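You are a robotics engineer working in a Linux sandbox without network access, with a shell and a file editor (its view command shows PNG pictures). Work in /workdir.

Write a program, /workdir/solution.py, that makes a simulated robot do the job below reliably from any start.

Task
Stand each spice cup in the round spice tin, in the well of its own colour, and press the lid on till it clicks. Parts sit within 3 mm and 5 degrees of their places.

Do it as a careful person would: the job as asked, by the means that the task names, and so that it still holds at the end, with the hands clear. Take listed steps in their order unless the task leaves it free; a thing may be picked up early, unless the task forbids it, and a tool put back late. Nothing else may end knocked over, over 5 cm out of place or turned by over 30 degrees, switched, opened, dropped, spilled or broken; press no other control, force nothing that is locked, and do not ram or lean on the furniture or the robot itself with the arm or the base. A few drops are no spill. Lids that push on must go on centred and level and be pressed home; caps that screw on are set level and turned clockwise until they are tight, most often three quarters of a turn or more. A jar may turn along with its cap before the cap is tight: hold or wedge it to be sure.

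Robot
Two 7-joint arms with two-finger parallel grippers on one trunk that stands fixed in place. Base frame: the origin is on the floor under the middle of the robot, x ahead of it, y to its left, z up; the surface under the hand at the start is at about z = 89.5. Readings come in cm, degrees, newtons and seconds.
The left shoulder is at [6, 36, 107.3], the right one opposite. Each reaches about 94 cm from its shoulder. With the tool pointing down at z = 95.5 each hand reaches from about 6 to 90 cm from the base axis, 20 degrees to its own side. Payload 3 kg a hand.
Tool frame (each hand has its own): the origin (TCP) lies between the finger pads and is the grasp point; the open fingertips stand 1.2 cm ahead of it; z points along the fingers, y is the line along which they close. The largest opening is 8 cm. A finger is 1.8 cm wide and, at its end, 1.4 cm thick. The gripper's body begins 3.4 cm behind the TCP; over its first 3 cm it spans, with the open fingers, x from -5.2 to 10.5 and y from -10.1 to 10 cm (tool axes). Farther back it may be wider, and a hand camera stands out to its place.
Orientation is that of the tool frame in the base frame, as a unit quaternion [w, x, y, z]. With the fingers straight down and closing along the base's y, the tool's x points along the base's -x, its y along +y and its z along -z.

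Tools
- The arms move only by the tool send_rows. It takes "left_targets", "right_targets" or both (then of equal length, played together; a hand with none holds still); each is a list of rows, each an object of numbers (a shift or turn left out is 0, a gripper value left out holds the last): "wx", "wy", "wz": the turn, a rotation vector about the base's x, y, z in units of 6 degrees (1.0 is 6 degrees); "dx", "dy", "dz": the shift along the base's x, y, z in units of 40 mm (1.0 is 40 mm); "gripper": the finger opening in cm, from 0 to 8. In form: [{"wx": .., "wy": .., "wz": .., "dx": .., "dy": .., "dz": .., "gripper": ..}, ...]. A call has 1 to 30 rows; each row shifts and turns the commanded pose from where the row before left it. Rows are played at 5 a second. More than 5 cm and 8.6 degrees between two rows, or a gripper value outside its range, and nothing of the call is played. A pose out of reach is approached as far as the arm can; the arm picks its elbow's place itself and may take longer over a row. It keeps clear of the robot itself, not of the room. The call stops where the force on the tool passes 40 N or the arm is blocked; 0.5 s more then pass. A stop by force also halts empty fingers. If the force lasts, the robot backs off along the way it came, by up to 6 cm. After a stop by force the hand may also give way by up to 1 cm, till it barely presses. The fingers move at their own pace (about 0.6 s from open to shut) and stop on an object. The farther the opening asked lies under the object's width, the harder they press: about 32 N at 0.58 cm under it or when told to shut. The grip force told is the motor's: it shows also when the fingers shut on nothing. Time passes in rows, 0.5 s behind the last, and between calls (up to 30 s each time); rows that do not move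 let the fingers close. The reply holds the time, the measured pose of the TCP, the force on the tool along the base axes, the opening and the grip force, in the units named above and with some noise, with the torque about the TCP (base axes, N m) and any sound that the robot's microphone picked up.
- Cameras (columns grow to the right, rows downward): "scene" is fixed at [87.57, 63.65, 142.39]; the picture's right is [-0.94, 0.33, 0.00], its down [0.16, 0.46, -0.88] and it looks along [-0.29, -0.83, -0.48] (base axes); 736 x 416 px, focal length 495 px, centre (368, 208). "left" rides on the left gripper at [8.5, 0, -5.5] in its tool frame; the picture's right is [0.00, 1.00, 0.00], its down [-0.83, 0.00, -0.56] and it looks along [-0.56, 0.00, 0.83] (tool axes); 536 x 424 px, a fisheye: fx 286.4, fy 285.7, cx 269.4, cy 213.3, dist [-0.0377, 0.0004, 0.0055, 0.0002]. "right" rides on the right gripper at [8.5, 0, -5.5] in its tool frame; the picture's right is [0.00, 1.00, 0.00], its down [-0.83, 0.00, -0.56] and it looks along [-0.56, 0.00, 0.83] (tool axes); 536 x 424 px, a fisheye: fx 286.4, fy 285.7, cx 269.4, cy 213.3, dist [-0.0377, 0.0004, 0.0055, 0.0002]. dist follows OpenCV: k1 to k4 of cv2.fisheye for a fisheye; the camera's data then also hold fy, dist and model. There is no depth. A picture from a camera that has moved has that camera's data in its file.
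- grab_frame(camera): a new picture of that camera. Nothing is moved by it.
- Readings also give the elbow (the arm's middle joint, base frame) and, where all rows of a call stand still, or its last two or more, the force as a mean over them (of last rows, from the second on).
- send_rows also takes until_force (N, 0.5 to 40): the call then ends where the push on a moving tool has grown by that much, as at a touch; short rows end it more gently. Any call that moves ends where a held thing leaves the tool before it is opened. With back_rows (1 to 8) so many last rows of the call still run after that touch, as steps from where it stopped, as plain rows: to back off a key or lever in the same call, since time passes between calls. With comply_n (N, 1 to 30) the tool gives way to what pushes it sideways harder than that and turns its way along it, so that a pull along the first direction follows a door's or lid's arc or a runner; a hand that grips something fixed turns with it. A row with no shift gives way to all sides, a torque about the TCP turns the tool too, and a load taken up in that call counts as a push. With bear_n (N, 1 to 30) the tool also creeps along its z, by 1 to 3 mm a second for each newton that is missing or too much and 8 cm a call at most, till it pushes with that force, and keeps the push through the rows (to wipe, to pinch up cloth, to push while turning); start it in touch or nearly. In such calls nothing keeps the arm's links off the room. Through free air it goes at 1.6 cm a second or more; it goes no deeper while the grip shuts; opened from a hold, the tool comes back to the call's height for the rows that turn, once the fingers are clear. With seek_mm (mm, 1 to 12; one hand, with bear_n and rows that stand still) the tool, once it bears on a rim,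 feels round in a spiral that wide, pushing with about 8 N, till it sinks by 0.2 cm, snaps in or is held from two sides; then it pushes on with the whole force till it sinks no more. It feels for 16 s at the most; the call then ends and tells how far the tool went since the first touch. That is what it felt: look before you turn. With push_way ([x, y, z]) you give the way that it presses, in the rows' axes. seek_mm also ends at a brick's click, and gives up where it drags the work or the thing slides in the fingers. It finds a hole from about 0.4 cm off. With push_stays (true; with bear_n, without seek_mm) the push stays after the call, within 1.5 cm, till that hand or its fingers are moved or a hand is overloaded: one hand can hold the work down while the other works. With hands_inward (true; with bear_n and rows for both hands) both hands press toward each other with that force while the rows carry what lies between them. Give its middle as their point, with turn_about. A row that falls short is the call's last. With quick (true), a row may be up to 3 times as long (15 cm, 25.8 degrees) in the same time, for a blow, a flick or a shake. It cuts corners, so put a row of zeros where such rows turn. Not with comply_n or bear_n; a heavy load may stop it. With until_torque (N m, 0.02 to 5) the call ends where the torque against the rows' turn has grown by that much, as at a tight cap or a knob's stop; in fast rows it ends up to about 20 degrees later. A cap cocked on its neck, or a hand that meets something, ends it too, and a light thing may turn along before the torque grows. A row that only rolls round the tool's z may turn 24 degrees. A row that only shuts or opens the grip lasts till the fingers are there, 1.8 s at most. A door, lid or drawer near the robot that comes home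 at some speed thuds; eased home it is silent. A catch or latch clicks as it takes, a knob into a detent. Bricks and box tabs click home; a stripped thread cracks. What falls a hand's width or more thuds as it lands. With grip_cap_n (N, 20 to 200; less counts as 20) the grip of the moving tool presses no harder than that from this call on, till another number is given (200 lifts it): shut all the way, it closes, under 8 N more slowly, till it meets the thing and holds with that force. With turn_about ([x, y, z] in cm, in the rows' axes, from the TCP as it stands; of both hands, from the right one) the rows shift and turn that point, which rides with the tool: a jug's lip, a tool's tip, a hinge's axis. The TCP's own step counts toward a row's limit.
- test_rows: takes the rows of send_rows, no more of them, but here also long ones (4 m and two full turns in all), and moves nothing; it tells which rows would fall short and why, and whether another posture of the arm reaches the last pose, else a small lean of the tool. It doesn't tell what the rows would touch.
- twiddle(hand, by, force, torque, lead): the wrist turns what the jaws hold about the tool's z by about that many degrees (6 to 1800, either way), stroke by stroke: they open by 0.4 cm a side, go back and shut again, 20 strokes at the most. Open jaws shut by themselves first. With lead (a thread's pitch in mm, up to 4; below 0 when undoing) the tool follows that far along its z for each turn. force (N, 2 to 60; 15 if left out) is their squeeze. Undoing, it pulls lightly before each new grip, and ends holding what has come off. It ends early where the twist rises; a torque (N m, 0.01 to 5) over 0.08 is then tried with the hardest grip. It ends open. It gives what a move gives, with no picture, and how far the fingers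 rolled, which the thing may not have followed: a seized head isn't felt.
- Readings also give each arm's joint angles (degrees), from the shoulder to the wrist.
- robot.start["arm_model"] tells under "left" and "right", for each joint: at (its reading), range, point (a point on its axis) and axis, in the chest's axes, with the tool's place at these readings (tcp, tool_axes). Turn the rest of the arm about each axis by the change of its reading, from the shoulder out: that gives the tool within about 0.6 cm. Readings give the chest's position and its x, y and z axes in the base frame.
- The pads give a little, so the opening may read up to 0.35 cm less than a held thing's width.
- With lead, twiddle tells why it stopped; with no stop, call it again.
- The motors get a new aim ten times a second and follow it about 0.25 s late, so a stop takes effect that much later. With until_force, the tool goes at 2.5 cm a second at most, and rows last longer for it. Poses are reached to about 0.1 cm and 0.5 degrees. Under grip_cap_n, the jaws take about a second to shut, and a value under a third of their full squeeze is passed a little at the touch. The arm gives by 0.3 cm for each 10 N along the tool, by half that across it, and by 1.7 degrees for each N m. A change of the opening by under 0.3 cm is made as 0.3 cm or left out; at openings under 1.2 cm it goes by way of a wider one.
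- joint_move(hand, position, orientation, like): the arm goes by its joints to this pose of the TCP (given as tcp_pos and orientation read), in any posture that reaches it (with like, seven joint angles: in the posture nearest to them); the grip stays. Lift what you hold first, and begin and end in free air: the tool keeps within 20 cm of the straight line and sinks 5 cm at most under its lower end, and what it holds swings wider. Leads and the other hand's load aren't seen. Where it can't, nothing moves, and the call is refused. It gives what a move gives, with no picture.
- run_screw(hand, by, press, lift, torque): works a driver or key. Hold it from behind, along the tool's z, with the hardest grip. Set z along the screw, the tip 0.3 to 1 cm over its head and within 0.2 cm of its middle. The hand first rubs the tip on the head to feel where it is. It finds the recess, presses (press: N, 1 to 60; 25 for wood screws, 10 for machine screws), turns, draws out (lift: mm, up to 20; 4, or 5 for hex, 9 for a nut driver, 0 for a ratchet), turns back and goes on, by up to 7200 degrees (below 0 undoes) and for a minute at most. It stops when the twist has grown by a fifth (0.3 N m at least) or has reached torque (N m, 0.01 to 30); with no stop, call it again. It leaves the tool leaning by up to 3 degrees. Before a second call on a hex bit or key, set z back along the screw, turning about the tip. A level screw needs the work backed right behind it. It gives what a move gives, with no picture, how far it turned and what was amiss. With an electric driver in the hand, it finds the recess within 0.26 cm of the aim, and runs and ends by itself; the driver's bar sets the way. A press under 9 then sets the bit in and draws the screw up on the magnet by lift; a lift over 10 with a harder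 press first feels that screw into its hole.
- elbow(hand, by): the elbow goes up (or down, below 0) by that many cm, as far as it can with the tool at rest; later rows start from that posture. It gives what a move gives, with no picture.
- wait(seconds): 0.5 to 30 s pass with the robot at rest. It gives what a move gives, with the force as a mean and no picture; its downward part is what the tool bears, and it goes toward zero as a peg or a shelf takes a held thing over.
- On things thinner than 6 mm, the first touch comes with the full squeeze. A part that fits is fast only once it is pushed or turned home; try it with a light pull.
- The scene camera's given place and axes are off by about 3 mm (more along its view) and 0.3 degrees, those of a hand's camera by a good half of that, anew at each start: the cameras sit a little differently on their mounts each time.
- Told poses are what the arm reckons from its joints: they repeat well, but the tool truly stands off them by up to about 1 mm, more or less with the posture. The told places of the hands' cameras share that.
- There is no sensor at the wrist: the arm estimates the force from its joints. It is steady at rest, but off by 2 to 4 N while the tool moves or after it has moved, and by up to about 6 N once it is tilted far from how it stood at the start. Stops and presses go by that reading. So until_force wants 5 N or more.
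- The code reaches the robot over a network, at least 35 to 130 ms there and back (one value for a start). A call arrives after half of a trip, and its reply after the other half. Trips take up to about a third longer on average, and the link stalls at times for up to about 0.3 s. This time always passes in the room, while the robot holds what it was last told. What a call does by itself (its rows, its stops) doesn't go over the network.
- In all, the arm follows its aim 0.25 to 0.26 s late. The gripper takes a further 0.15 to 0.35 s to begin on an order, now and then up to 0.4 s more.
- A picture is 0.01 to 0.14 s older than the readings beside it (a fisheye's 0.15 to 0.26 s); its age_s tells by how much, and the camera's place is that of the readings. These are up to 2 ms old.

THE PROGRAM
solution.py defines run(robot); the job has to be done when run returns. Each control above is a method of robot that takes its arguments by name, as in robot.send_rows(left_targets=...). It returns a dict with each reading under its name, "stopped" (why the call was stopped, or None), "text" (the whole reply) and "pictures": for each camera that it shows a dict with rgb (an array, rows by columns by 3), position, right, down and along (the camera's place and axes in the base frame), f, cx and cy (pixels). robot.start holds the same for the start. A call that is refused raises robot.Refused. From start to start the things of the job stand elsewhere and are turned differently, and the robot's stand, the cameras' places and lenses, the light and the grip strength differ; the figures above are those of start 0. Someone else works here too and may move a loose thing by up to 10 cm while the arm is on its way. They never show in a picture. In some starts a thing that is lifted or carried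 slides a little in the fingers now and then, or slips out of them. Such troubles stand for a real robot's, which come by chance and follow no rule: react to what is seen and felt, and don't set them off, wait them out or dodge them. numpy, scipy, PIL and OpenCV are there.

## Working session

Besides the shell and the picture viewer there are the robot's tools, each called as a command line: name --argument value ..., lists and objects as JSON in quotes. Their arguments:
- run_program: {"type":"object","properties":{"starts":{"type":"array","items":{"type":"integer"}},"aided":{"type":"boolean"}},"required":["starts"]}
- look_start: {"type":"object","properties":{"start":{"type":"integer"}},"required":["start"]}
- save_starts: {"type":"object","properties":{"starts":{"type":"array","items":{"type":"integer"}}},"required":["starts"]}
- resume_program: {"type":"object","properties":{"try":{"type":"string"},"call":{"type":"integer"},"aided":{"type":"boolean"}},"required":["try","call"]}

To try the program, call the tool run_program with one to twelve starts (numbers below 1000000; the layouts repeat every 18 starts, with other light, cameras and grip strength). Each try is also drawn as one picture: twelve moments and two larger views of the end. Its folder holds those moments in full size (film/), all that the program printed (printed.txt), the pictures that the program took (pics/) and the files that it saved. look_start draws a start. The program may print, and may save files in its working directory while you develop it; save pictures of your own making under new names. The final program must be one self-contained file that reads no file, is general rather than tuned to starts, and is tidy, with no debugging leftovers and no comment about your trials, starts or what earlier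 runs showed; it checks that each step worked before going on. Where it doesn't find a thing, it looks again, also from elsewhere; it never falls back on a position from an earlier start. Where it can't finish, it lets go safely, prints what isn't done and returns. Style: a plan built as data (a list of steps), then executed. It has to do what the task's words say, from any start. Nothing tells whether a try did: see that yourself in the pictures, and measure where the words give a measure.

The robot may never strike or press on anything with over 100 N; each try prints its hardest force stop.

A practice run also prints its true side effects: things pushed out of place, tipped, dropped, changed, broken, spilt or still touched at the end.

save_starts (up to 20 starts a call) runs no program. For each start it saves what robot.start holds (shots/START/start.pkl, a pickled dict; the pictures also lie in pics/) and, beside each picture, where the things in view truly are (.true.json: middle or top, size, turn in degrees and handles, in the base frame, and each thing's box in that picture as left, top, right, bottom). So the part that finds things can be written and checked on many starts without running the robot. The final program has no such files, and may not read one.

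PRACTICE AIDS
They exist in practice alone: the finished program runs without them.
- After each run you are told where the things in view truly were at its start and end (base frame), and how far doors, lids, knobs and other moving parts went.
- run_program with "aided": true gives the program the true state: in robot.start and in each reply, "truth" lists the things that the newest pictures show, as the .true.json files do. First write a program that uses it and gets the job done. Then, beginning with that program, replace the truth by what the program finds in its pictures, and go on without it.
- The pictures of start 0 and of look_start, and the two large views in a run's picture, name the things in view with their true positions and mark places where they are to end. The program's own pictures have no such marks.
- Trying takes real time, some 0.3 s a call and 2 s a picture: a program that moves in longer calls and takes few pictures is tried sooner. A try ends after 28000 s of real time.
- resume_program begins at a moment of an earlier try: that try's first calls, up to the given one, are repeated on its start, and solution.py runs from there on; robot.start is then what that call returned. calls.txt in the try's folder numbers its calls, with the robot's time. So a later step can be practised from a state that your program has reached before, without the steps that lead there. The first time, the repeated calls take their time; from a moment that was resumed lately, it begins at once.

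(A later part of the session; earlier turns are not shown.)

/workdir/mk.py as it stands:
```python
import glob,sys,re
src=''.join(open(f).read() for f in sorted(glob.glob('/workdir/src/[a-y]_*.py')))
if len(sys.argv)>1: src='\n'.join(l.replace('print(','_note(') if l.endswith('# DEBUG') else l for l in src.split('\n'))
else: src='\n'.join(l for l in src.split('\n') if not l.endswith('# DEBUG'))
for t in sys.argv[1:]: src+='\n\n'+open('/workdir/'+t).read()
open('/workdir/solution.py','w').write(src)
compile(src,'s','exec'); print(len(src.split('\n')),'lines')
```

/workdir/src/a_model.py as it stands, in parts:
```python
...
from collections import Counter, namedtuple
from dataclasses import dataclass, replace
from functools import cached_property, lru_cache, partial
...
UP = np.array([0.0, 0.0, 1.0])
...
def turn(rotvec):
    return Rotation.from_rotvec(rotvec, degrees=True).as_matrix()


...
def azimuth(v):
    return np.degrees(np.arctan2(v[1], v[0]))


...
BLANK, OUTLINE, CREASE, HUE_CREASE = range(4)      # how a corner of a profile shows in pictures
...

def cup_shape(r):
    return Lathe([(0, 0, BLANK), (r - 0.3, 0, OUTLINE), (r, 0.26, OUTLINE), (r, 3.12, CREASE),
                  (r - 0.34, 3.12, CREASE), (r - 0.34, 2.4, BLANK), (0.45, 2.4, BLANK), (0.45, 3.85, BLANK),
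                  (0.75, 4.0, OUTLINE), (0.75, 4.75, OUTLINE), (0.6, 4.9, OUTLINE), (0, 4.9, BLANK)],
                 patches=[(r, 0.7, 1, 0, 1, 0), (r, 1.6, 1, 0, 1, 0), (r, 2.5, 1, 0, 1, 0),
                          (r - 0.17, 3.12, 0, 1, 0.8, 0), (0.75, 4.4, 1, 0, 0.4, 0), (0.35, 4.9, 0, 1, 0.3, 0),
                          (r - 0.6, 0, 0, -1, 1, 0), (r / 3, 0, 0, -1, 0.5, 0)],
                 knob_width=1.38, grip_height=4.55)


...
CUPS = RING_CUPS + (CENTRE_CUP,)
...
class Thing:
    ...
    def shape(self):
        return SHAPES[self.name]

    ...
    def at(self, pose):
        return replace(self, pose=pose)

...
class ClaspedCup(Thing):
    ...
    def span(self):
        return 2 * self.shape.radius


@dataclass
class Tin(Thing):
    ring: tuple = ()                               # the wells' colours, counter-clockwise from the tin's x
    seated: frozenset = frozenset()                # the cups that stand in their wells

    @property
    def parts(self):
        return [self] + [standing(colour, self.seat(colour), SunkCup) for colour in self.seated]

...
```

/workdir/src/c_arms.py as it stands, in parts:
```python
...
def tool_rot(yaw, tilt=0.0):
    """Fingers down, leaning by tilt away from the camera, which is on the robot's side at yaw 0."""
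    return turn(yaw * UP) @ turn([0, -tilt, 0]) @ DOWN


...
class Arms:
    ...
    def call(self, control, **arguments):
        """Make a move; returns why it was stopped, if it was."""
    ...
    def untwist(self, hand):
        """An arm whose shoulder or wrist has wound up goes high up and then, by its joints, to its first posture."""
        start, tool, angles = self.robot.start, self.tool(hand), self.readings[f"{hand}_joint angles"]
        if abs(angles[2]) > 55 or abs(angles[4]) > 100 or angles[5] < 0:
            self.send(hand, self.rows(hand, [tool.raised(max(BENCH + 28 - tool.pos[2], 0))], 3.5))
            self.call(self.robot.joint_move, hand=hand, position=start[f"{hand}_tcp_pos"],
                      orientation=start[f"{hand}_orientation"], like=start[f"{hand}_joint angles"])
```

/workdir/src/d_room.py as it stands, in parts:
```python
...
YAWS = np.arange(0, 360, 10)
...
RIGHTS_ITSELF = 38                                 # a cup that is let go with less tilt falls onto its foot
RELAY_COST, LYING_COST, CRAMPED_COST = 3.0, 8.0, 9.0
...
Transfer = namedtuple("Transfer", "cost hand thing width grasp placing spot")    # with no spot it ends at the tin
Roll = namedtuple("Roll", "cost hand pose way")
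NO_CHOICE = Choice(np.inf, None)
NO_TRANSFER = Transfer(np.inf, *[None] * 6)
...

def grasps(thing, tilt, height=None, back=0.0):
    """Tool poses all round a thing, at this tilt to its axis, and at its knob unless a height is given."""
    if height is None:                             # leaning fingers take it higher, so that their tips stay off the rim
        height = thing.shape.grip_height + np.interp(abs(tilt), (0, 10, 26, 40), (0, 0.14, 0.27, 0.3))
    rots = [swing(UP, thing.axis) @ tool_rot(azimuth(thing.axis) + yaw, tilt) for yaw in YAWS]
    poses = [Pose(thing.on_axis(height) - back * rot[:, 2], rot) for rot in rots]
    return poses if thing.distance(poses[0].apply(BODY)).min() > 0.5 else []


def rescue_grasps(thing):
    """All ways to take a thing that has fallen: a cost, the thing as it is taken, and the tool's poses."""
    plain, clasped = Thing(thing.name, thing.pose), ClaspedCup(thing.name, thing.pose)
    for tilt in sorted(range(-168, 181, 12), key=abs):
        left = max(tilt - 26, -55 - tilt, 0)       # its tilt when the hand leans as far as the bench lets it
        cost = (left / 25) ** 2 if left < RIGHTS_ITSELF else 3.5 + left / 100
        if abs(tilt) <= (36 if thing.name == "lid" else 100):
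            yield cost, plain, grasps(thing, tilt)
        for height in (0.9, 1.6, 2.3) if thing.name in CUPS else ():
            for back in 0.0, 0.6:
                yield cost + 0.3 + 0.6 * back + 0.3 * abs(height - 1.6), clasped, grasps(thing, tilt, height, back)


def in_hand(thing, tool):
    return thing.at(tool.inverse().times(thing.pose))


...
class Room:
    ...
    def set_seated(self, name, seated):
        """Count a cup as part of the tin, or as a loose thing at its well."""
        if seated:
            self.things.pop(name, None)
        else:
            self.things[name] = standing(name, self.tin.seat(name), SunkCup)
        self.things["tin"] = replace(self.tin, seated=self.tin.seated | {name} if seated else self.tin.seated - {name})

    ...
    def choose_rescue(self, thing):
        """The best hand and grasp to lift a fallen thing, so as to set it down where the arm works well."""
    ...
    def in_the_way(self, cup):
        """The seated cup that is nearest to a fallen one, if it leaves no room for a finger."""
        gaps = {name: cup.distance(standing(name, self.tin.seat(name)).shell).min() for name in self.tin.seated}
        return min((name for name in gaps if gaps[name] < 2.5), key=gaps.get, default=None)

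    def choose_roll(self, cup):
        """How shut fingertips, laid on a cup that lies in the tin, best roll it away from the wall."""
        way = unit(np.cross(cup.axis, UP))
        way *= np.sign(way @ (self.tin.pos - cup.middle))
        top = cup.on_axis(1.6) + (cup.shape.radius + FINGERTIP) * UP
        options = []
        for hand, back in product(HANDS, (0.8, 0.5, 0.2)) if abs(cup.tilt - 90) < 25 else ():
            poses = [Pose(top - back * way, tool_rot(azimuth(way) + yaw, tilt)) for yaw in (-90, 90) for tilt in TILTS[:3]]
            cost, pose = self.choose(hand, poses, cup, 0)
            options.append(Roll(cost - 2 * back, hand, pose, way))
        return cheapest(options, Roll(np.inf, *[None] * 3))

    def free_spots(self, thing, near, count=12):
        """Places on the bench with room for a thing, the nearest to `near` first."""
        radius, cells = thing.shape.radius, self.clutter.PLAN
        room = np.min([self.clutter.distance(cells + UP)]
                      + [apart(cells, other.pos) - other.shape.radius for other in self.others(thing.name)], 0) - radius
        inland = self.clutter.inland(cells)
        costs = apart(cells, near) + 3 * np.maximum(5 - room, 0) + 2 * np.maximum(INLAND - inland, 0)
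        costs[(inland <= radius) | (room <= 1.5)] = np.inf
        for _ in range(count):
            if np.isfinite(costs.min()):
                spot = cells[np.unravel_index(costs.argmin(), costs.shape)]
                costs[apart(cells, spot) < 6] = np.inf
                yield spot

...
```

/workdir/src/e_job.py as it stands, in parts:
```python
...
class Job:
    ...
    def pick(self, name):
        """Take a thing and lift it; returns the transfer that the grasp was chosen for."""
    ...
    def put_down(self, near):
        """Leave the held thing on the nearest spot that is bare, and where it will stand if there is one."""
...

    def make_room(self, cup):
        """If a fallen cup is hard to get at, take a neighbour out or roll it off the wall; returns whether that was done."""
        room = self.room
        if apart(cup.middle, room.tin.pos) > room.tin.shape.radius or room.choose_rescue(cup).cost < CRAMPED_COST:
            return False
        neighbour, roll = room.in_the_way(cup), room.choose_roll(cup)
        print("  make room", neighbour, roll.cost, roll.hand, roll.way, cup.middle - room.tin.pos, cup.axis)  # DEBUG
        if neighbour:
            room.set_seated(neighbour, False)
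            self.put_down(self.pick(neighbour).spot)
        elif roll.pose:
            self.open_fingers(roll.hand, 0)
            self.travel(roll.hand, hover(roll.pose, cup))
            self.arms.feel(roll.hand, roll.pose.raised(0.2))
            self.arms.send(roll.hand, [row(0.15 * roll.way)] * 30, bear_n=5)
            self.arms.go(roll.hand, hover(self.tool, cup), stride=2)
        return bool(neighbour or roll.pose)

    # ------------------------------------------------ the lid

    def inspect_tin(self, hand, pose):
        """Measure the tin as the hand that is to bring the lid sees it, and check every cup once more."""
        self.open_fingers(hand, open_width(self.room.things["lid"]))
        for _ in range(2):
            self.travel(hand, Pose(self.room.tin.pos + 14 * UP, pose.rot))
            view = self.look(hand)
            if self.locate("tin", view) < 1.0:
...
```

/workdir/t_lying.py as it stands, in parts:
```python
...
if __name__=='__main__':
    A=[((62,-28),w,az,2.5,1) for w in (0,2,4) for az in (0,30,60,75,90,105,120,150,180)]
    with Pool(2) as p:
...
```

resume_program --try "015_start10" --call 87 --aided true

```text
start 10: the program ran to its end; ended at 290 s after 3 calls; force stops 0; side effects: none; picture: runs/018_start10/film.png
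truly, at the start (base frame, cm): spice tin middle [67.2, -24.3, 92.3], turned -90.0 degrees; turmeric cup middle [58.8, 3.3, 91.9], turned -32.0 degrees; chilli cup middle [80.6, -21.8, 91.9], turned -163.0 degrees; elachi cup middle [62.4, -3.8, 91.9], turned -90.0 degrees; salt cup middle [62.2, 12.8, 91.9], turned -124.0 degrees; jeera cup middle [65.0, -10.3, 91.9], turned -89.0 degrees; pepper cup middle [74.0, -11.0, 91.9], turned -75.0 degrees; cloves cup middle [79.5, 12.9, 91.9], turned -27.0 degrees; masala cup middle [73.1, 3.7, 91.9], turned -88.0 degrees; spice tin lid middle [70.3, -49.8, 91.5], turned 55.0 degrees; cup of amasi starter middle [90.0, -2.0, 92.8], turned -90.0 degrees; fourth bench drawer middle [77.9, -36.3, 76.2], slid to 0.0 (shut 0.0, open 39.0)
truly, at the end (base frame, cm): spice tin middle [67.1, -24.4, 92.3], turned -91.0 degrees; turmeric cup middle [58.8, 3.3, 91.9], turned -32.0 degrees; chilli cup middle [61.7, -27.1, 92.6], turned -31.0 degrees; elachi cup middle [62.4, -3.8, 91.9], turned -90.0 degrees; salt cup middle [62.2, 12.8, 91.9], turned -124.0 degrees; jeera cup middle [64.9, -30.2, 92.2], turned -81.0 degrees; pepper cup middle [74.0, -11.0, 91.9], turned -75.0 degrees; cloves cup middle [79.5, 12.9, 91.9], turned -27.0 degrees; masala cup middle [73.1, 3.7, 91.9], turned -88.0 degrees; spice tin lid middle [70.3, -49.8, 91.5], turned 55.0 degrees; water jug middle [95.0, -19.3, 97.0], turned 90.0 degrees
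truly, parts that move: fourth bench drawer slides from 0 (shut) to 390 (open) mm: 0 at the start, 0 to 0 on the way, 0 at the end; dial turns from 0 (shut) to 355 (open) degrees: 0 at the start, 0 to 0 on the way, 0 at the end; filter tap turns from 0 (shut) to 50 (open) degrees: -0 at the start, -0 to -0 on the way, -0 at the end
q [-23.1, 16.4, 40.9, 99.8, 159.2, -32.7, -165.3]
q [-8.3, 3.0, 16.4, 89.3, -0.7, 87.7, 8.3] [ 62.83 -28.38 124.63] ct_force: [-0.3, 0.8, 2.4]
left_moment: [-0.14, -0.01, 0.22]
left_width: 8.0
left_finger_force: 0.1
left_joint angles: [5.3, -27.8, -16.2, 132.4, -8.1, 74.6, -6.6]
left_elbow: [-1.49, 38.99, 138.9]
right_tcp_pos: [62.83, -28.38, 124.63]
right_orientation: [0.002, 0.001, 1.0, 0.001]
right_contact_force: [0.4, 1.0, 1.9]
right_moment: [-0.04, 0.02, -0.05]
right_width: 2.3
right_finger_force: 0.1
right_joint angles: [-8.3, 3.0, 16.4, 89.3, -0.7, 87.7, 8.3]
right_elbow: [15.79, -35.11, 138.39]
chest position: [-0.0, 0.0, 107.28]
chest axes: [[1.0, 0.0, 0.0001], [0.0, 1.0, 0.0], [-0.0001, 0.0, 1.0]]
```

```bash
cd /workdir; python - <<'E'
def sub(f,a,b):
    s=open(f).read(); assert s.count(a)==1,(f,a,s.count(a)); open(f,'w').write(s.replace(a,b))
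sub('src/c_arms.py','''            self.call(self.robot.joint_move, hand=hand, position=start[f"{hand}_tcp_pos"],
                      orientation=start[f"{hand}_orientation"], like=start[f"{hand}_joint angles"])
''','''            with suppress(Setback):                # if that is refused, it works on as it is
                self.call(self.robot.joint_move, hand=hand, position=start[f"{hand}_tcp_pos"],
                          orientation=start[f"{hand}_orientation"], like=start[f"{hand}_joint angles"])
''')
sub('src/a_model.py','from dataclasses','from contextlib import suppress\nfrom dataclasses')
E
python mk.py tail_log.py tail_resume.py
```

```text
1782 lines
```

resume_program --try "015_start2" --call 119 --aided true

```text
start 2: the program crashed; ended at 856 s after 147 calls; force stops 0; side effects: none; picture: runs/019_start2/film.png
truly, at the start (base frame, cm): spice tin middle [64.4, -26.1, 92.3], turned -88.0 degrees; turmeric cup middle [55.7, 5.7, 91.9], turned -91.0 degrees; chilli cup middle [78.2, -24.0, 91.9], turned -156.0 degrees; elachi cup middle [67.5, -7.2, 91.9], turned -72.0 degrees; salt cup middle [54.9, 16.1, 91.9], turned 147.0 degrees; jeera cup middle [75.9, -12.2, 91.9], turned -113.0 degrees; pepper cup middle [74.3, 13.3, 91.9], turned -125.0 degrees; cloves cup middle [56.8, -9.8, 91.9], turned 162.0 degrees; masala cup middle [66.3, 2.4, 91.9], turned -21.0 degrees; spice tin lid middle [65.8, -49.8, 91.5], turned 42.0 degrees
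truly, at the end (base frame, cm): spice tin middle [50.7, -23.9, 92.3], turned -111.0 degrees; turmeric cup middle [55.7, 5.7, 91.9], turned -91.0 degrees; chilli cup middle [55.7, -20.9, 92.4], turned 114.0 degrees; elachi cup middle [67.5, -7.2, 91.9], turned -72.0 degrees; salt cup middle [54.9, 16.1, 91.9], turned 147.0 degrees; jeera cup middle [75.9, -12.2, 91.9], turned -113.0 degrees; pepper cup middle [74.3, 13.3, 91.9], turned -125.0 degrees; cloves cup middle [51.9, -29.8, 92.2], turned 136.0 degrees; masala cup middle [66.3, 2.4, 91.9], turned -21.0 degrees; spice tin lid middle [66.0, -50.2, 91.5], turned 42.0 degrees; fourth bench drawer middle [72.9, -36.3, 76.2], slid to 0.0 (shut 0.0, open 39.0); water jug middle [90.0, -19.3, 97.0], turned 90.0 degrees; cup of amasi starter middle [85.0, -2.0, 92.8], turned -90.0 degrees; dial middle [85.0, -54.0, 94.3], turned to 0.0 degrees (shut 0.0, open 355.0); kitchen timer middle [85.0, -54.0, 91.2], turned -90.0 degrees
truly, parts that move: roti press lid turns from 0 (shut) to 100 (open) degrees: 100 at the start, 100 to 100 on the way, 100 at the end; third bench drawer slides from 0 (shut) to 390 (open) mm: 0 at the start, 0 to 0 on the way, 0 at the end; dial turns from 0 (shut) to 355 (open) degrees: 0 at the start, 0 to 0 on the way, 0 at the end; fourth bench drawer slides from 0 (shut) to 390 (open) mm: 0 at the start, 0 to 0 on the way, 0 at the end; filter tap turns from 0 (shut) to 50 (open) degrees: -0 at the start, -0 to -0 on the way, -0 at the end
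Traceback (most recent call last):
  File "solution.py", line 1780, in run
    _run2(R())
    ~~~~~^^^^^
  File "solution.py", line 1736, in run
    try: _run(r)
         ~~~~^^^
  File "solution.py", line 1704, in run
    undone += plan if undone else execute(job, plan)
                                  ~~~~~~~^^^^^^^^^^^
  File "solution.py", line 1692, in execute
    take_turn(job, step)
    ~~~~~~~~~^^^^^^^^^^^
  File "solution.py", line 1679, in take_turn
    setback = attempt(step.goal, step.action)
  File "solution.py", line 1667, in attempt
    action()
    ~~~~~~^^
  File "solution.py", line 1601, in seat_cup
    self.search(name)
    ~~~~~~~~~~~^^^^^^
  File "solution.py", line 1771, in _s
    if self.arms.readings['clock']>self.t0+450: raise SystemError('test time is up')
                                                ^^^^^^^^^^^^^^^^^^^^^^^^^^^^^^^^^^^^
SystemError: test time is up
```

```bash
cd /workdir/runs/019_start2 && grep -E -A5 "make room" trace.txt | sed 's/array//g' | sed -E 's/\["stopped.*/STOP/' | cut -c1-170 | head -60; grep -E "find (tin|purple)" trace.txt | sed 's/array//g' | cut -c1-70 | tail -24
```

```text
  make room None -0.8798348913683135 right [-0.96  0.26  0.  ] [ 3.77 -4.79  2.68] [-0.26 -0.96  0.  ]
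   [25] t=407.0 r n=15 [64.97, -37.48, 102.6] w 0.0 F [-0.7, 0.1, 0.3]  
   [26] t=411.2 r n=18 [65.0, -37.39, 95.88] w 0.0 F [0.2, 1.1, -1.2] {'until_force': 7} 
   [27] t=417.8 r n=30 [60.96, -36.15, 96.14] w 0.0 F [2.6, -0.1, 8.3] {'bear_n': 5} 
   [28] t=420.2 r n=9 [60.84, -36.18, 102.64] w 0.0 F [1.3, 0.2, -2.3]  
   [29] t=422.0 r n=6 [60.93, -36.14, 103.09] w 0.0 F [-0.4, 0.1, -1.7]  
--
  make room None -0.8910069664120726 right [-0.94  0.35  0.  ] [ 3.63 -4.86  2.69] [-0.35 -0.94 -0.01]
   [36] t=451.9 r n=15 [63.7, -37.0, 102.75] w 0.0 F [0.9, 0.4, -0.2]  
   [37] t=456.1 r n=18 [63.75, -37.06, 95.84] w 0.0 F [-0.4, -0.1, -0.9] {'until_force': 7} 
   [38] t=462.8 r n=30 [59.82, -35.51, 96.1] w 0.0 F [4.8, -0.7, 8.2] {'bear_n': 5} 
   [39] t=465.2 r n=9 [59.55, -35.48, 102.55] w 0.0 F [-0.8, -0.6, -1.6]  
   [40] t=467.0 r n=6 [59.81, -35.56, 103.07] w 0.0 F [-0.5, 0.8, -2.0]  
--
  make room None -1.0713538973918073 right [-0.92  0.39  0.  ] [ 3.15 -5.11  2.71] [-0.39 -0.92 -0.01]
   [47] t=491.3 r n=14 [62.02, -36.37, 102.69] w 0.0 F [-0.5, -0.2, -1.3]  
   [48] t=495.5 r n=18 [62.06, -36.34, 95.99] w 0.0 F [1.0, 0.3, -0.8] {'until_force': 7} 
   [49] t=502.1 r n=30 [58.09, -34.61, 96.22] w 0.0 F [4.3, 0.6, 6.6] {'bear_n': 5} 
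   [50] t=504.5 r n=9 [57.83, -34.53, 102.6] w 0.0 F [0.2, -0.1, -3.4]  
   [51] t=506.4 r n=6 [58.09, -34.57, 103.18] w 0.0 F [-0.2, 0.4, -1.5]  
--
  make room None -0.9491459819591667 right [-0.9   0.43  0.  ] [ 2.99 -5.29  2.68] [-0.43 -0.9  -0.01]
   [58] t=530.0 r n=14 [60.66, -35.87, 102.67] w 0.0 F [0.4, 0.0, -1.2]  
   [59] t=534.3 r n=18 [60.7, -35.85, 95.85] w 0.0 F [1.1, 0.5, 0.2] {'until_force': 7} 
   [60] t=540.9 r n=30 [56.54, -33.68, 95.43] w 0.0 F [-0.5, -1.0, -2.0] {'bear_n': 5} 
   [61] t=543.3 r n=9 [56.46, -33.66, 102.44] w 0.0 F [0.2, -0.4, -1.4]  
   [62] t=546.7 r n=14 [60.73, -26.24, 111.01] w 0.0 F [-1.0, 1.4, -1.5]  
--
  make room None -1.1016000043476222 right [-0.89  0.46  0.  ] [ 2.71 -5.39  2.73] [-0.46 -0.89 -0.01]
   [68] t=567.4 r n=13 [59.91, -35.36, 102.75] w 0.0 F [0.2, 0.0, -1.7]  
   [69] t=571.6 r n=18 [59.94, -35.34, 95.95] w 0.0 F [1.2, 0.7, 0.9] {'until_force': 7} 
   [70] t=578.2 r n=30 [56.25, -33.33, 95.97] w 0.0 F [3.9, -2.1, 6.3] {'bear_n': 5} 
   [71] t=580.6 r n=9 [56.03, -33.23, 102.53] w 0.0 F [0.7, -0.2, -2.5]  
   [72] t=582.4 r n=6 [56.29, -33.3, 102.93] w 0.0 F [0.3, 0.3, -1.8]  
--
  make room None -0.986043457885027 right [-0.84  0.54  0.  ] [ 2.3  -5.62  2.74] [-0.54 -0.84 -0.02]
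   [79] t=606.7 r n=13 [58.25, -34.55, 102.76] w 0.0 F [0.4, 0.9, -1.3]  
   [80] t=611.0 r n=18 [58.23, -34.6, 95.85] w 0.0 F [0.9, 1.2, -0.2] {'until_force': 7} 
   [81] t=617.5 r n=30 [54.44, -32.08, 95.19] w 0.0 F [0.6, -1.1, 2.1] {'bear_n': 5} 
   [82] t=620.0 r n=9 [54.38, -32.04, 102.08] w 0.0 F [1.6, 1.6, -2.3]  
   [83] t=623.2 r n=13 [57.97, -24.78, 111.0] w 0.0 F [-0.2, -0.1, -1.8]  
--
  make room None -0.9941979600017835 right [-0.83  0.56  0.  ] [ 2.2  -5.66  2.68] [-0.56 -0.83 -0.02]
   [89] t=643.2 r n=12 [57.67, -33.86, 102.67] w 0.0 F [0.5, -0.6, -2.2]  
   [90] t=647.4 r n=18 [57.72, -33.86, 95.88] w 0.0 F [1.0, -0.3, 1.1] {'until_force': 7} 
   [91] t=654.0 r n=30 [54.06, -31.41, 95.58] w 0.0 F [-0.3, -0.9, 1.3] {'bear_n': 5} 
   [92] t=656.5 r n=9 [54.15, -31.44, 102.58] w 0.0 F [-0.3, 1.1, -1.6]  
   [93] t=659.5 r n=12 [57.13, -24.17, 111.01] w 0.0 F [0.2, -1.2, -2.5]  
--
  make room None -1.076071902735342 right [-0.81  0.58  0.  ] [ 1.91 -5.78  2.69] [-0.58 -0.81 -0.02]
   [99] t=681.4 r n=12 [56.64, -33.33, 102.71] w 0.0 F [0.7, 0.5, -1.2]  
   [100] t=685.6 r n=18 [56.62, -33.37, 95.86] w 0.0 F [0.7, 1.3, -0.5] {'until_force': 7} 
   [101] t=692.2 r n=30 [53.13, -30.64, 95.61] w 0.0 F [1.1, -0.5, 4.1] {'bear_n': 5} 
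   [102] t=694.6 r n=9 [53.1, -30.56, 102.47] w 0.0 F [0.1, 1.3, -2.1]  
   [103] t=697.7 r n=12 [56.0, -23.59, 110.98] w 0.0 F [0.9, -0.2, -2.5]  
--
  make room None -1.0883907849686176 right [-0.79  0.62  0.  ] [ 1.68 -5.82  2.7 ] [-0.62 -0.79 -0.01]
   [109] t=717.9 r n=12 [55.69, -32.52, 102.63] w 0.0 F [0.6, 0.7, 0.4]  
   [110] t=722.1 r n=18 [55.71, -32.56, 95.92] w 0.0 F [0.4, 0.1, -1.0] {'until_force': 7} 
   [111] t=728.7 r n=30 [52.32, -29.83, 96.23] w 0.0 F [4.3, 0.4, 8.3] {'bear_n': 5} 
  find tin 0.78 (([ 60.21, -33.23,  89.44]), 0)
  find purple 0.66 (([ 64.63, -35.66,  92.11]), 90)
  find tin 0.81 (([ 59.07, -32.62,  89.44]), 0)
  find purple 0.69 (([ 63.55, -35.18,  92.16]), 90)
  find tin 0.82 (([ 57.81, -31.78,  89.46]), 0)
  find purple 0.65 (([ 61.91, -34.63,  92.19]), 90)
  find tin 0.8 (([ 56.63, -30.93,  89.43]), 0)
  find purple 0.67 (([ 60.69, -34.02,  92.15]), 91)
  find tin 0.78 (([ 56.07, -30.33,  89.4 ]), 0)
  find purple 0.65 (([ 59.92, -33.55,  92.17]), 91)
  find tin 0.78 (([ 54.86, -29.19,  89.4 ]), 0)
  find purple 0.65 (([ 58.48, -32.74,  92.19]), 91)
  find tin 0.76 (([ 54.36, -28.52,  89.39]), 0)
  find purple 0.67 (([ 57.92, -32.14,  92.12]), 91)
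  find tin 0.77 (([ 53.58, -27.81,  89.4 ]), 0)
  find purple 0.68 (([ 56.91, -31.6 ,  92.13]), 91)
  find tin 0.77 (([ 52.88, -26.88,  89.39]), 0)
  find purple 0.71 (([ 56.08, -30.77,  92.13]), 91)
  find tin 0.76 (([ 52.15, -26.04,  89.4 ]), 0)
  find purple 0.71 (([ 55.32, -29.91,  92.18]), 91)
  find tin 0.75 (([ 51.61, -25.17,  89.4 ]), 0)
  find purple 0.72 (([ 54.66, -29.16,  92.14]), 91)
  find tin 0.75 (([ 51.28, -24.55,  89.39]), 0)
  find purple 0.71 (([ 54.38, -28.62,  92.15]), 91)
```

```bash
cd /workdir; python - <<'E'
def sub(f,a,b):
    s=open(f).read(); assert s.count(a)==1,(f,a,s.count(a)); open(f,'w').write(s.replace(a,b))
sub('src/a_model.py','''        return 2 * self.shape.radius

''','''        return 2 * self.shape.radius


class PinchedCup(Thing):
    """A lying cup that is taken between its foot and its rim, because its sides can't be got at."""

    @property
    def span(self):
        return CUP_RIM

''')
sub('src/a_model.py','''(r, 3.12, CREASE),
                  (r - 0.34, 3.12, CREASE),''','''(r, CUP_RIM, CREASE),
                  (r - 0.34, CUP_RIM, CREASE),''')
sub('src/a_model.py','(r - 0.17, 3.12, 0, 1, 0.8, 0)','(r - 0.17, CUP_RIM, 0, 1, 0.8, 0)')
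sub('src/a_model.py','''def cup_shape(r):''','''CUP_RIM = 3.12                                     # height of a cup without its knob


def cup_shape(r):''')
f='src/d_room.py'
sub(f,'''Roll = namedtuple("Roll", "cost hand pose way")\n''','')
s=open(f).read()
a=s.index('    def choose_roll'); b=s.index('    def free_spots'); s=s[:a]+s[b:]
open(f,'w').write(s)
sub(f,'def grasps(thing, tilt, height=None, back=0.0):','def grasps(thing, tilt, height=None, back=0.0, roll=0):')
sub(f,'tool_rot(azimuth(thing.axis) + yaw, tilt) for yaw in YAWS]','tool_rot(azimuth(thing.axis) + yaw, tilt) @ turn(roll * UP) for yaw in YAWS]')
s=open(f).read()
a=s.index('    plain, clasped ='); b=s.index('def in_hand')
s=s[:a]+'''    plain, clasped, pinched = (kind(thing.name, thing.pose) for kind in (Thing, ClaspedCup, PinchedCup))
    for tilt, back in product(sorted(range(-168, 181, 12), key=abs), (0.0, 0.6)):
        left = max(tilt - 26, -55 - tilt, 0)       # its tilt when the hand leans as far as the bench lets it
        cost = (left / 25) ** 2 if left < RIGHTS_ITSELF else 3.5 + left / 100
        if abs(tilt) <= (36 if thing.name == "lid" else 100):
            yield cost + 2 * back, plain, grasps(thing, tilt, back=back)
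        for height in (0.9, 1.6, 2.3) if thing.name in CUPS else ():
            yield cost + 0.3 + 0.6 * back + 0.3 * abs(height - 1.6), clasped, grasps(thing, tilt, height, back)
    for roll in (90, -90) if thing.name in CUPS else ():
        yield 4.5, pinched, grasps(thing, 90, CUP_RIM / 2, max(thing.shape.radius - 0.2, 2.25), roll)


'''+s[b:]
open(f,'w').write(s)
f='src/e_job.py'
s=open(f).read()
a=s.index('    def make_room'); b=s.index('    # ------------------------------------------------ the lid')
s=s[:a]+'''    def make_room(self, cup):
        """If a fallen cup is hard to get at, take its neighbour out of the tin; returns whether that was done."""
        neighbour = self.room.in_the_way(cup)
        if not neighbour or self.room.choose_rescue(cup).cost < CRAMPED_COST:
            return False
        self.room.set_seated(neighbour, False)
        self.put_down(self.pick(neighbour).spot)
        return True

'''+s[b:]
open(f,'w').write(s)
E
sed -i 's/for w in (0,2,4) for az in (0,30,60,75,90,105,120,150,180)/for w in (0,3) for az in (0,30,60,90,105,120,135,150,180)/' t_lying.py; OMP_NUM_THREADS=1 timeout 560 python t_lying.py
```

```text
(62, -28) w0 az   0 full1 out2 r Clasp cost 7.3 lean 6 gap 0.34 slack 1.4 43.4s
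(62, -28) w0 az  30 full1 out3 NONE
(62, -28) w0 az  60 full1 out3 l Pinch cost 9.0 lean 30 gap 0.19 slack 1.4 41.4s
(62, -28) w0 az  90 full1 out0 r Pinch cost 6.1 lean 0 gap 0.44 slack 1.4 19.2s
(62, -28) w0 az 105 full1 out0 r Pinch cost 7.4 lean 10 gap 0.24 slack 1.4 21.1s
(62, -28) w0 az 120 full1 out3 NONE
(62, -28) w0 az 135 full1 out3 r Thing cost 6.7 lean 6 gap 0.11 slack 1.4 80.6s
(62, -28) w0 az 150 full1 out2 r Thing cost 4.8 lean 6 gap 0.34 slack 1.4 60.7s
(62, -28) w0 az 180 full1 out3 r Thing cost 4.8 lean 6 gap 0.34 slack 1.4 53.8s
(62, -28) w3 az   0 full1 out2 r Clasp cost 4.8 lean 6 gap 0.30 slack 1.4 57.2s
(62, -28) w3 az  30 full1 out3 NONE
(62, -28) w3 az  60 full1 out3 r Pinch cost 8.4 lean 30 gap 0.19 slack 1.4 41.9s
(62, -28) w3 az  90 full1 out0 r Pinch cost 6.1 lean 0 gap 0.44 slack 1.4 8.7s
(62, -28) w3 az 105 full1 out0 r Pinch cost 7.5 lean 10 gap 0.24 slack 1.4 14.6s
(62, -28) w3 az 120 full1 out1 r Pinch cost 8.8 lean 30 gap 0.11 slack 1.4 41.9s
(62, -28) w3 az 135 full1 out3 r Thing cost 7.1 lean 6 gap 0.11 slack 1.4 78.7s
(62, -28) w3 az 150 full1 out2 r Thing cost 5.5 lean 6 gap 0.34 slack 1.4 62.7s
(62, -28) w3 az 180 full1 out3 r Thing cost 6.0 lean 6 gap 0.34 slack 1.4 74.4s
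```

```bash
cd /workdir; sed -i "s/raise SystemError('test time is up')/raise SystemExit/; s/^    _run2(R())/    try: _run2(R())\n    except SystemExit: _print('test time is up')/" tail_resume.py; python mk.py tail_log.py tail_resume.py
```

```text
1773 lines
```

resume_program --try "015_start2" --call 119 --aided true

```text
start 2: the program ran to its end; ended at 552 s after 77 calls; force stops 0; side effects: none; picture: runs/020_start2/film.png
truly, at the start (base frame, cm): spice tin middle [64.4, -26.1, 92.3], turned -88.0 degrees; turmeric cup middle [55.7, 5.7, 91.9], turned -91.0 degrees; chilli cup middle [78.2, -24.0, 91.9], turned -156.0 degrees; elachi cup middle [67.5, -7.2, 91.9], turned -72.0 degrees; salt cup middle [54.9, 16.1, 91.9], turned 147.0 degrees; jeera cup middle [75.9, -12.2, 91.9], turned -113.0 degrees; pepper cup middle [74.3, 13.3, 91.9], turned -125.0 degrees; cloves cup middle [56.8, -9.8, 91.9], turned 162.0 degrees; masala cup middle [66.3, 2.4, 91.9], turned -21.0 degrees; spice tin lid middle [65.8, -49.8, 91.5], turned 42.0 degrees
truly, at the end (base frame, cm): spice tin middle [60.2, -33.4, 92.3], turned -84.0 degrees; turmeric cup middle [55.7, 5.7, 91.9], turned -91.0 degrees; chilli cup middle [63.3, -28.4, 92.3], turned 141.0 degrees; elachi cup middle [67.5, -7.2, 91.9], turned -72.0 degrees; salt cup middle [54.9, 16.1, 91.9], turned 147.0 degrees; jeera cup middle [75.9, -12.2, 91.9], turned -113.0 degrees; pepper cup middle [74.3, 13.3, 91.9], turned -125.0 degrees; cloves cup middle [64.3, -37.5, 92.3], turned -35.0 degrees; masala cup middle [66.3, 2.4, 91.9], turned -21.0 degrees; spice tin lid middle [66.0, -50.3, 91.5], turned 42.0 degrees
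truly, parts that move: dial turns from 0 (shut) to 355 (open) degrees: 0 at the start, 0 to 0 on the way, 0 at the end; filter tap turns from 0 (shut) to 50 (open) degrees: -0 at the start, -0 to -0 on the way, -0 at the end; fourth bench drawer slides from 0 (shut) to 390 (open) mm: 0 at the start, 0 to 0 on the way, 0 at the end; roti press lid turns from 0 (shut) to 100 (open) degrees: 100 at the start, 100 to 100 on the way, 100 at the end; third bench drawer slides from 0 (shut) to 390 (open) mm: 0 at the start, 0 to 0 on the way, 0 at the end
```

```bash
cd /workdir/runs/020_start2 && grep -E "  find|Trying|Done|transfer|CRASH|  lay|probe|held|stopped" trace.txt | grep -v "find tin" | sed 's/array//g' | sed -E 's/\["stopped.*/STOP/' | cut -c1-140 | tail -26
```

```text
  find white 0.75 (([54.75, 16.07, 89.49]), 0)
  find orange 0.85 (([66.17,  2.35, 89.57]), 0)
Done: find the tin, its lid and the cups.
  find purple 0.65 (([ 64.64, -35.65,  92.13]), 91)
  transfer purple right PinchedCup 9.6 [ 63.97 -38.01  92.11] 165 lean 30 rel 90 gap [0.16] 4.5
  find purple 0.74 (([ 64.78, -35.74,  92.18]), 91)
  held 0.78 [-0.01  2.98  2.25] [-15.6  -55.13  -0.58]
  held 0.94 [-0.11  3.05  2.26] [-53.86  19.55   0.15]
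  lay [ 76.  -37.   89.5] 8.9 0 90
   [34] t=455.9 r n=24 [76.86, -37.39, 94.04] w 3.05 F [-0.2, 1.2, -0.7] {'until_force': 7} STOP
  find purple 0.77 (([ 78.59, -37.33,  91.77]), 91)
  transfer purple right Thing 1.65 [ 64.   -36.42  91.72] -20 lean 7 rel 84 gap [0.8] 2.8
  find purple 0.98 (([ 78.59, -37.33,  91.75]), 90)
  held 0.86 [-0.21  0.07  0.1 ] [-54.01  19.12  -0.48]
  held 0.75 [-0.22  0.03  0.18] [-10.66  29.77  47.79]
  lay [ 76.  -36.   89.5] 4.3 55 34
   [52] t=506.8 r n=24 [75.59, -34.95, 94.68] w 1.42 F [1.6, 1.1, -0.5] {'until_force': 7} STOP
  transfer purple right Thing 0.88 None 30 lean 0 rel 0 gap [1.39] 3.5
  find purple 0.92 (([ 76.83, -37.78,  89.47]), 0)
  transfer purple right Thing 0.88 None 30 lean 0 rel 0 gap [1.38] 3.5
  find purple 0.91 (([ 76.82, -37.8 ,  89.47]), 0)
  held 0.89 [-0.02  0.07  0.15] [ 0.08  0.32 57.3 ]
  held 0.78 [-0.02  0.11  0.14] [ 0.64 -0.25 57.3 ]
   [68] t=542.8 r n=9 [64.44, -37.47, 94.52] w 1.39 F [0.4, 0.4, 0.0] {'until_force': 7} STOP
Done: stand the purple cup in its well.
Done: take the hands away.
```

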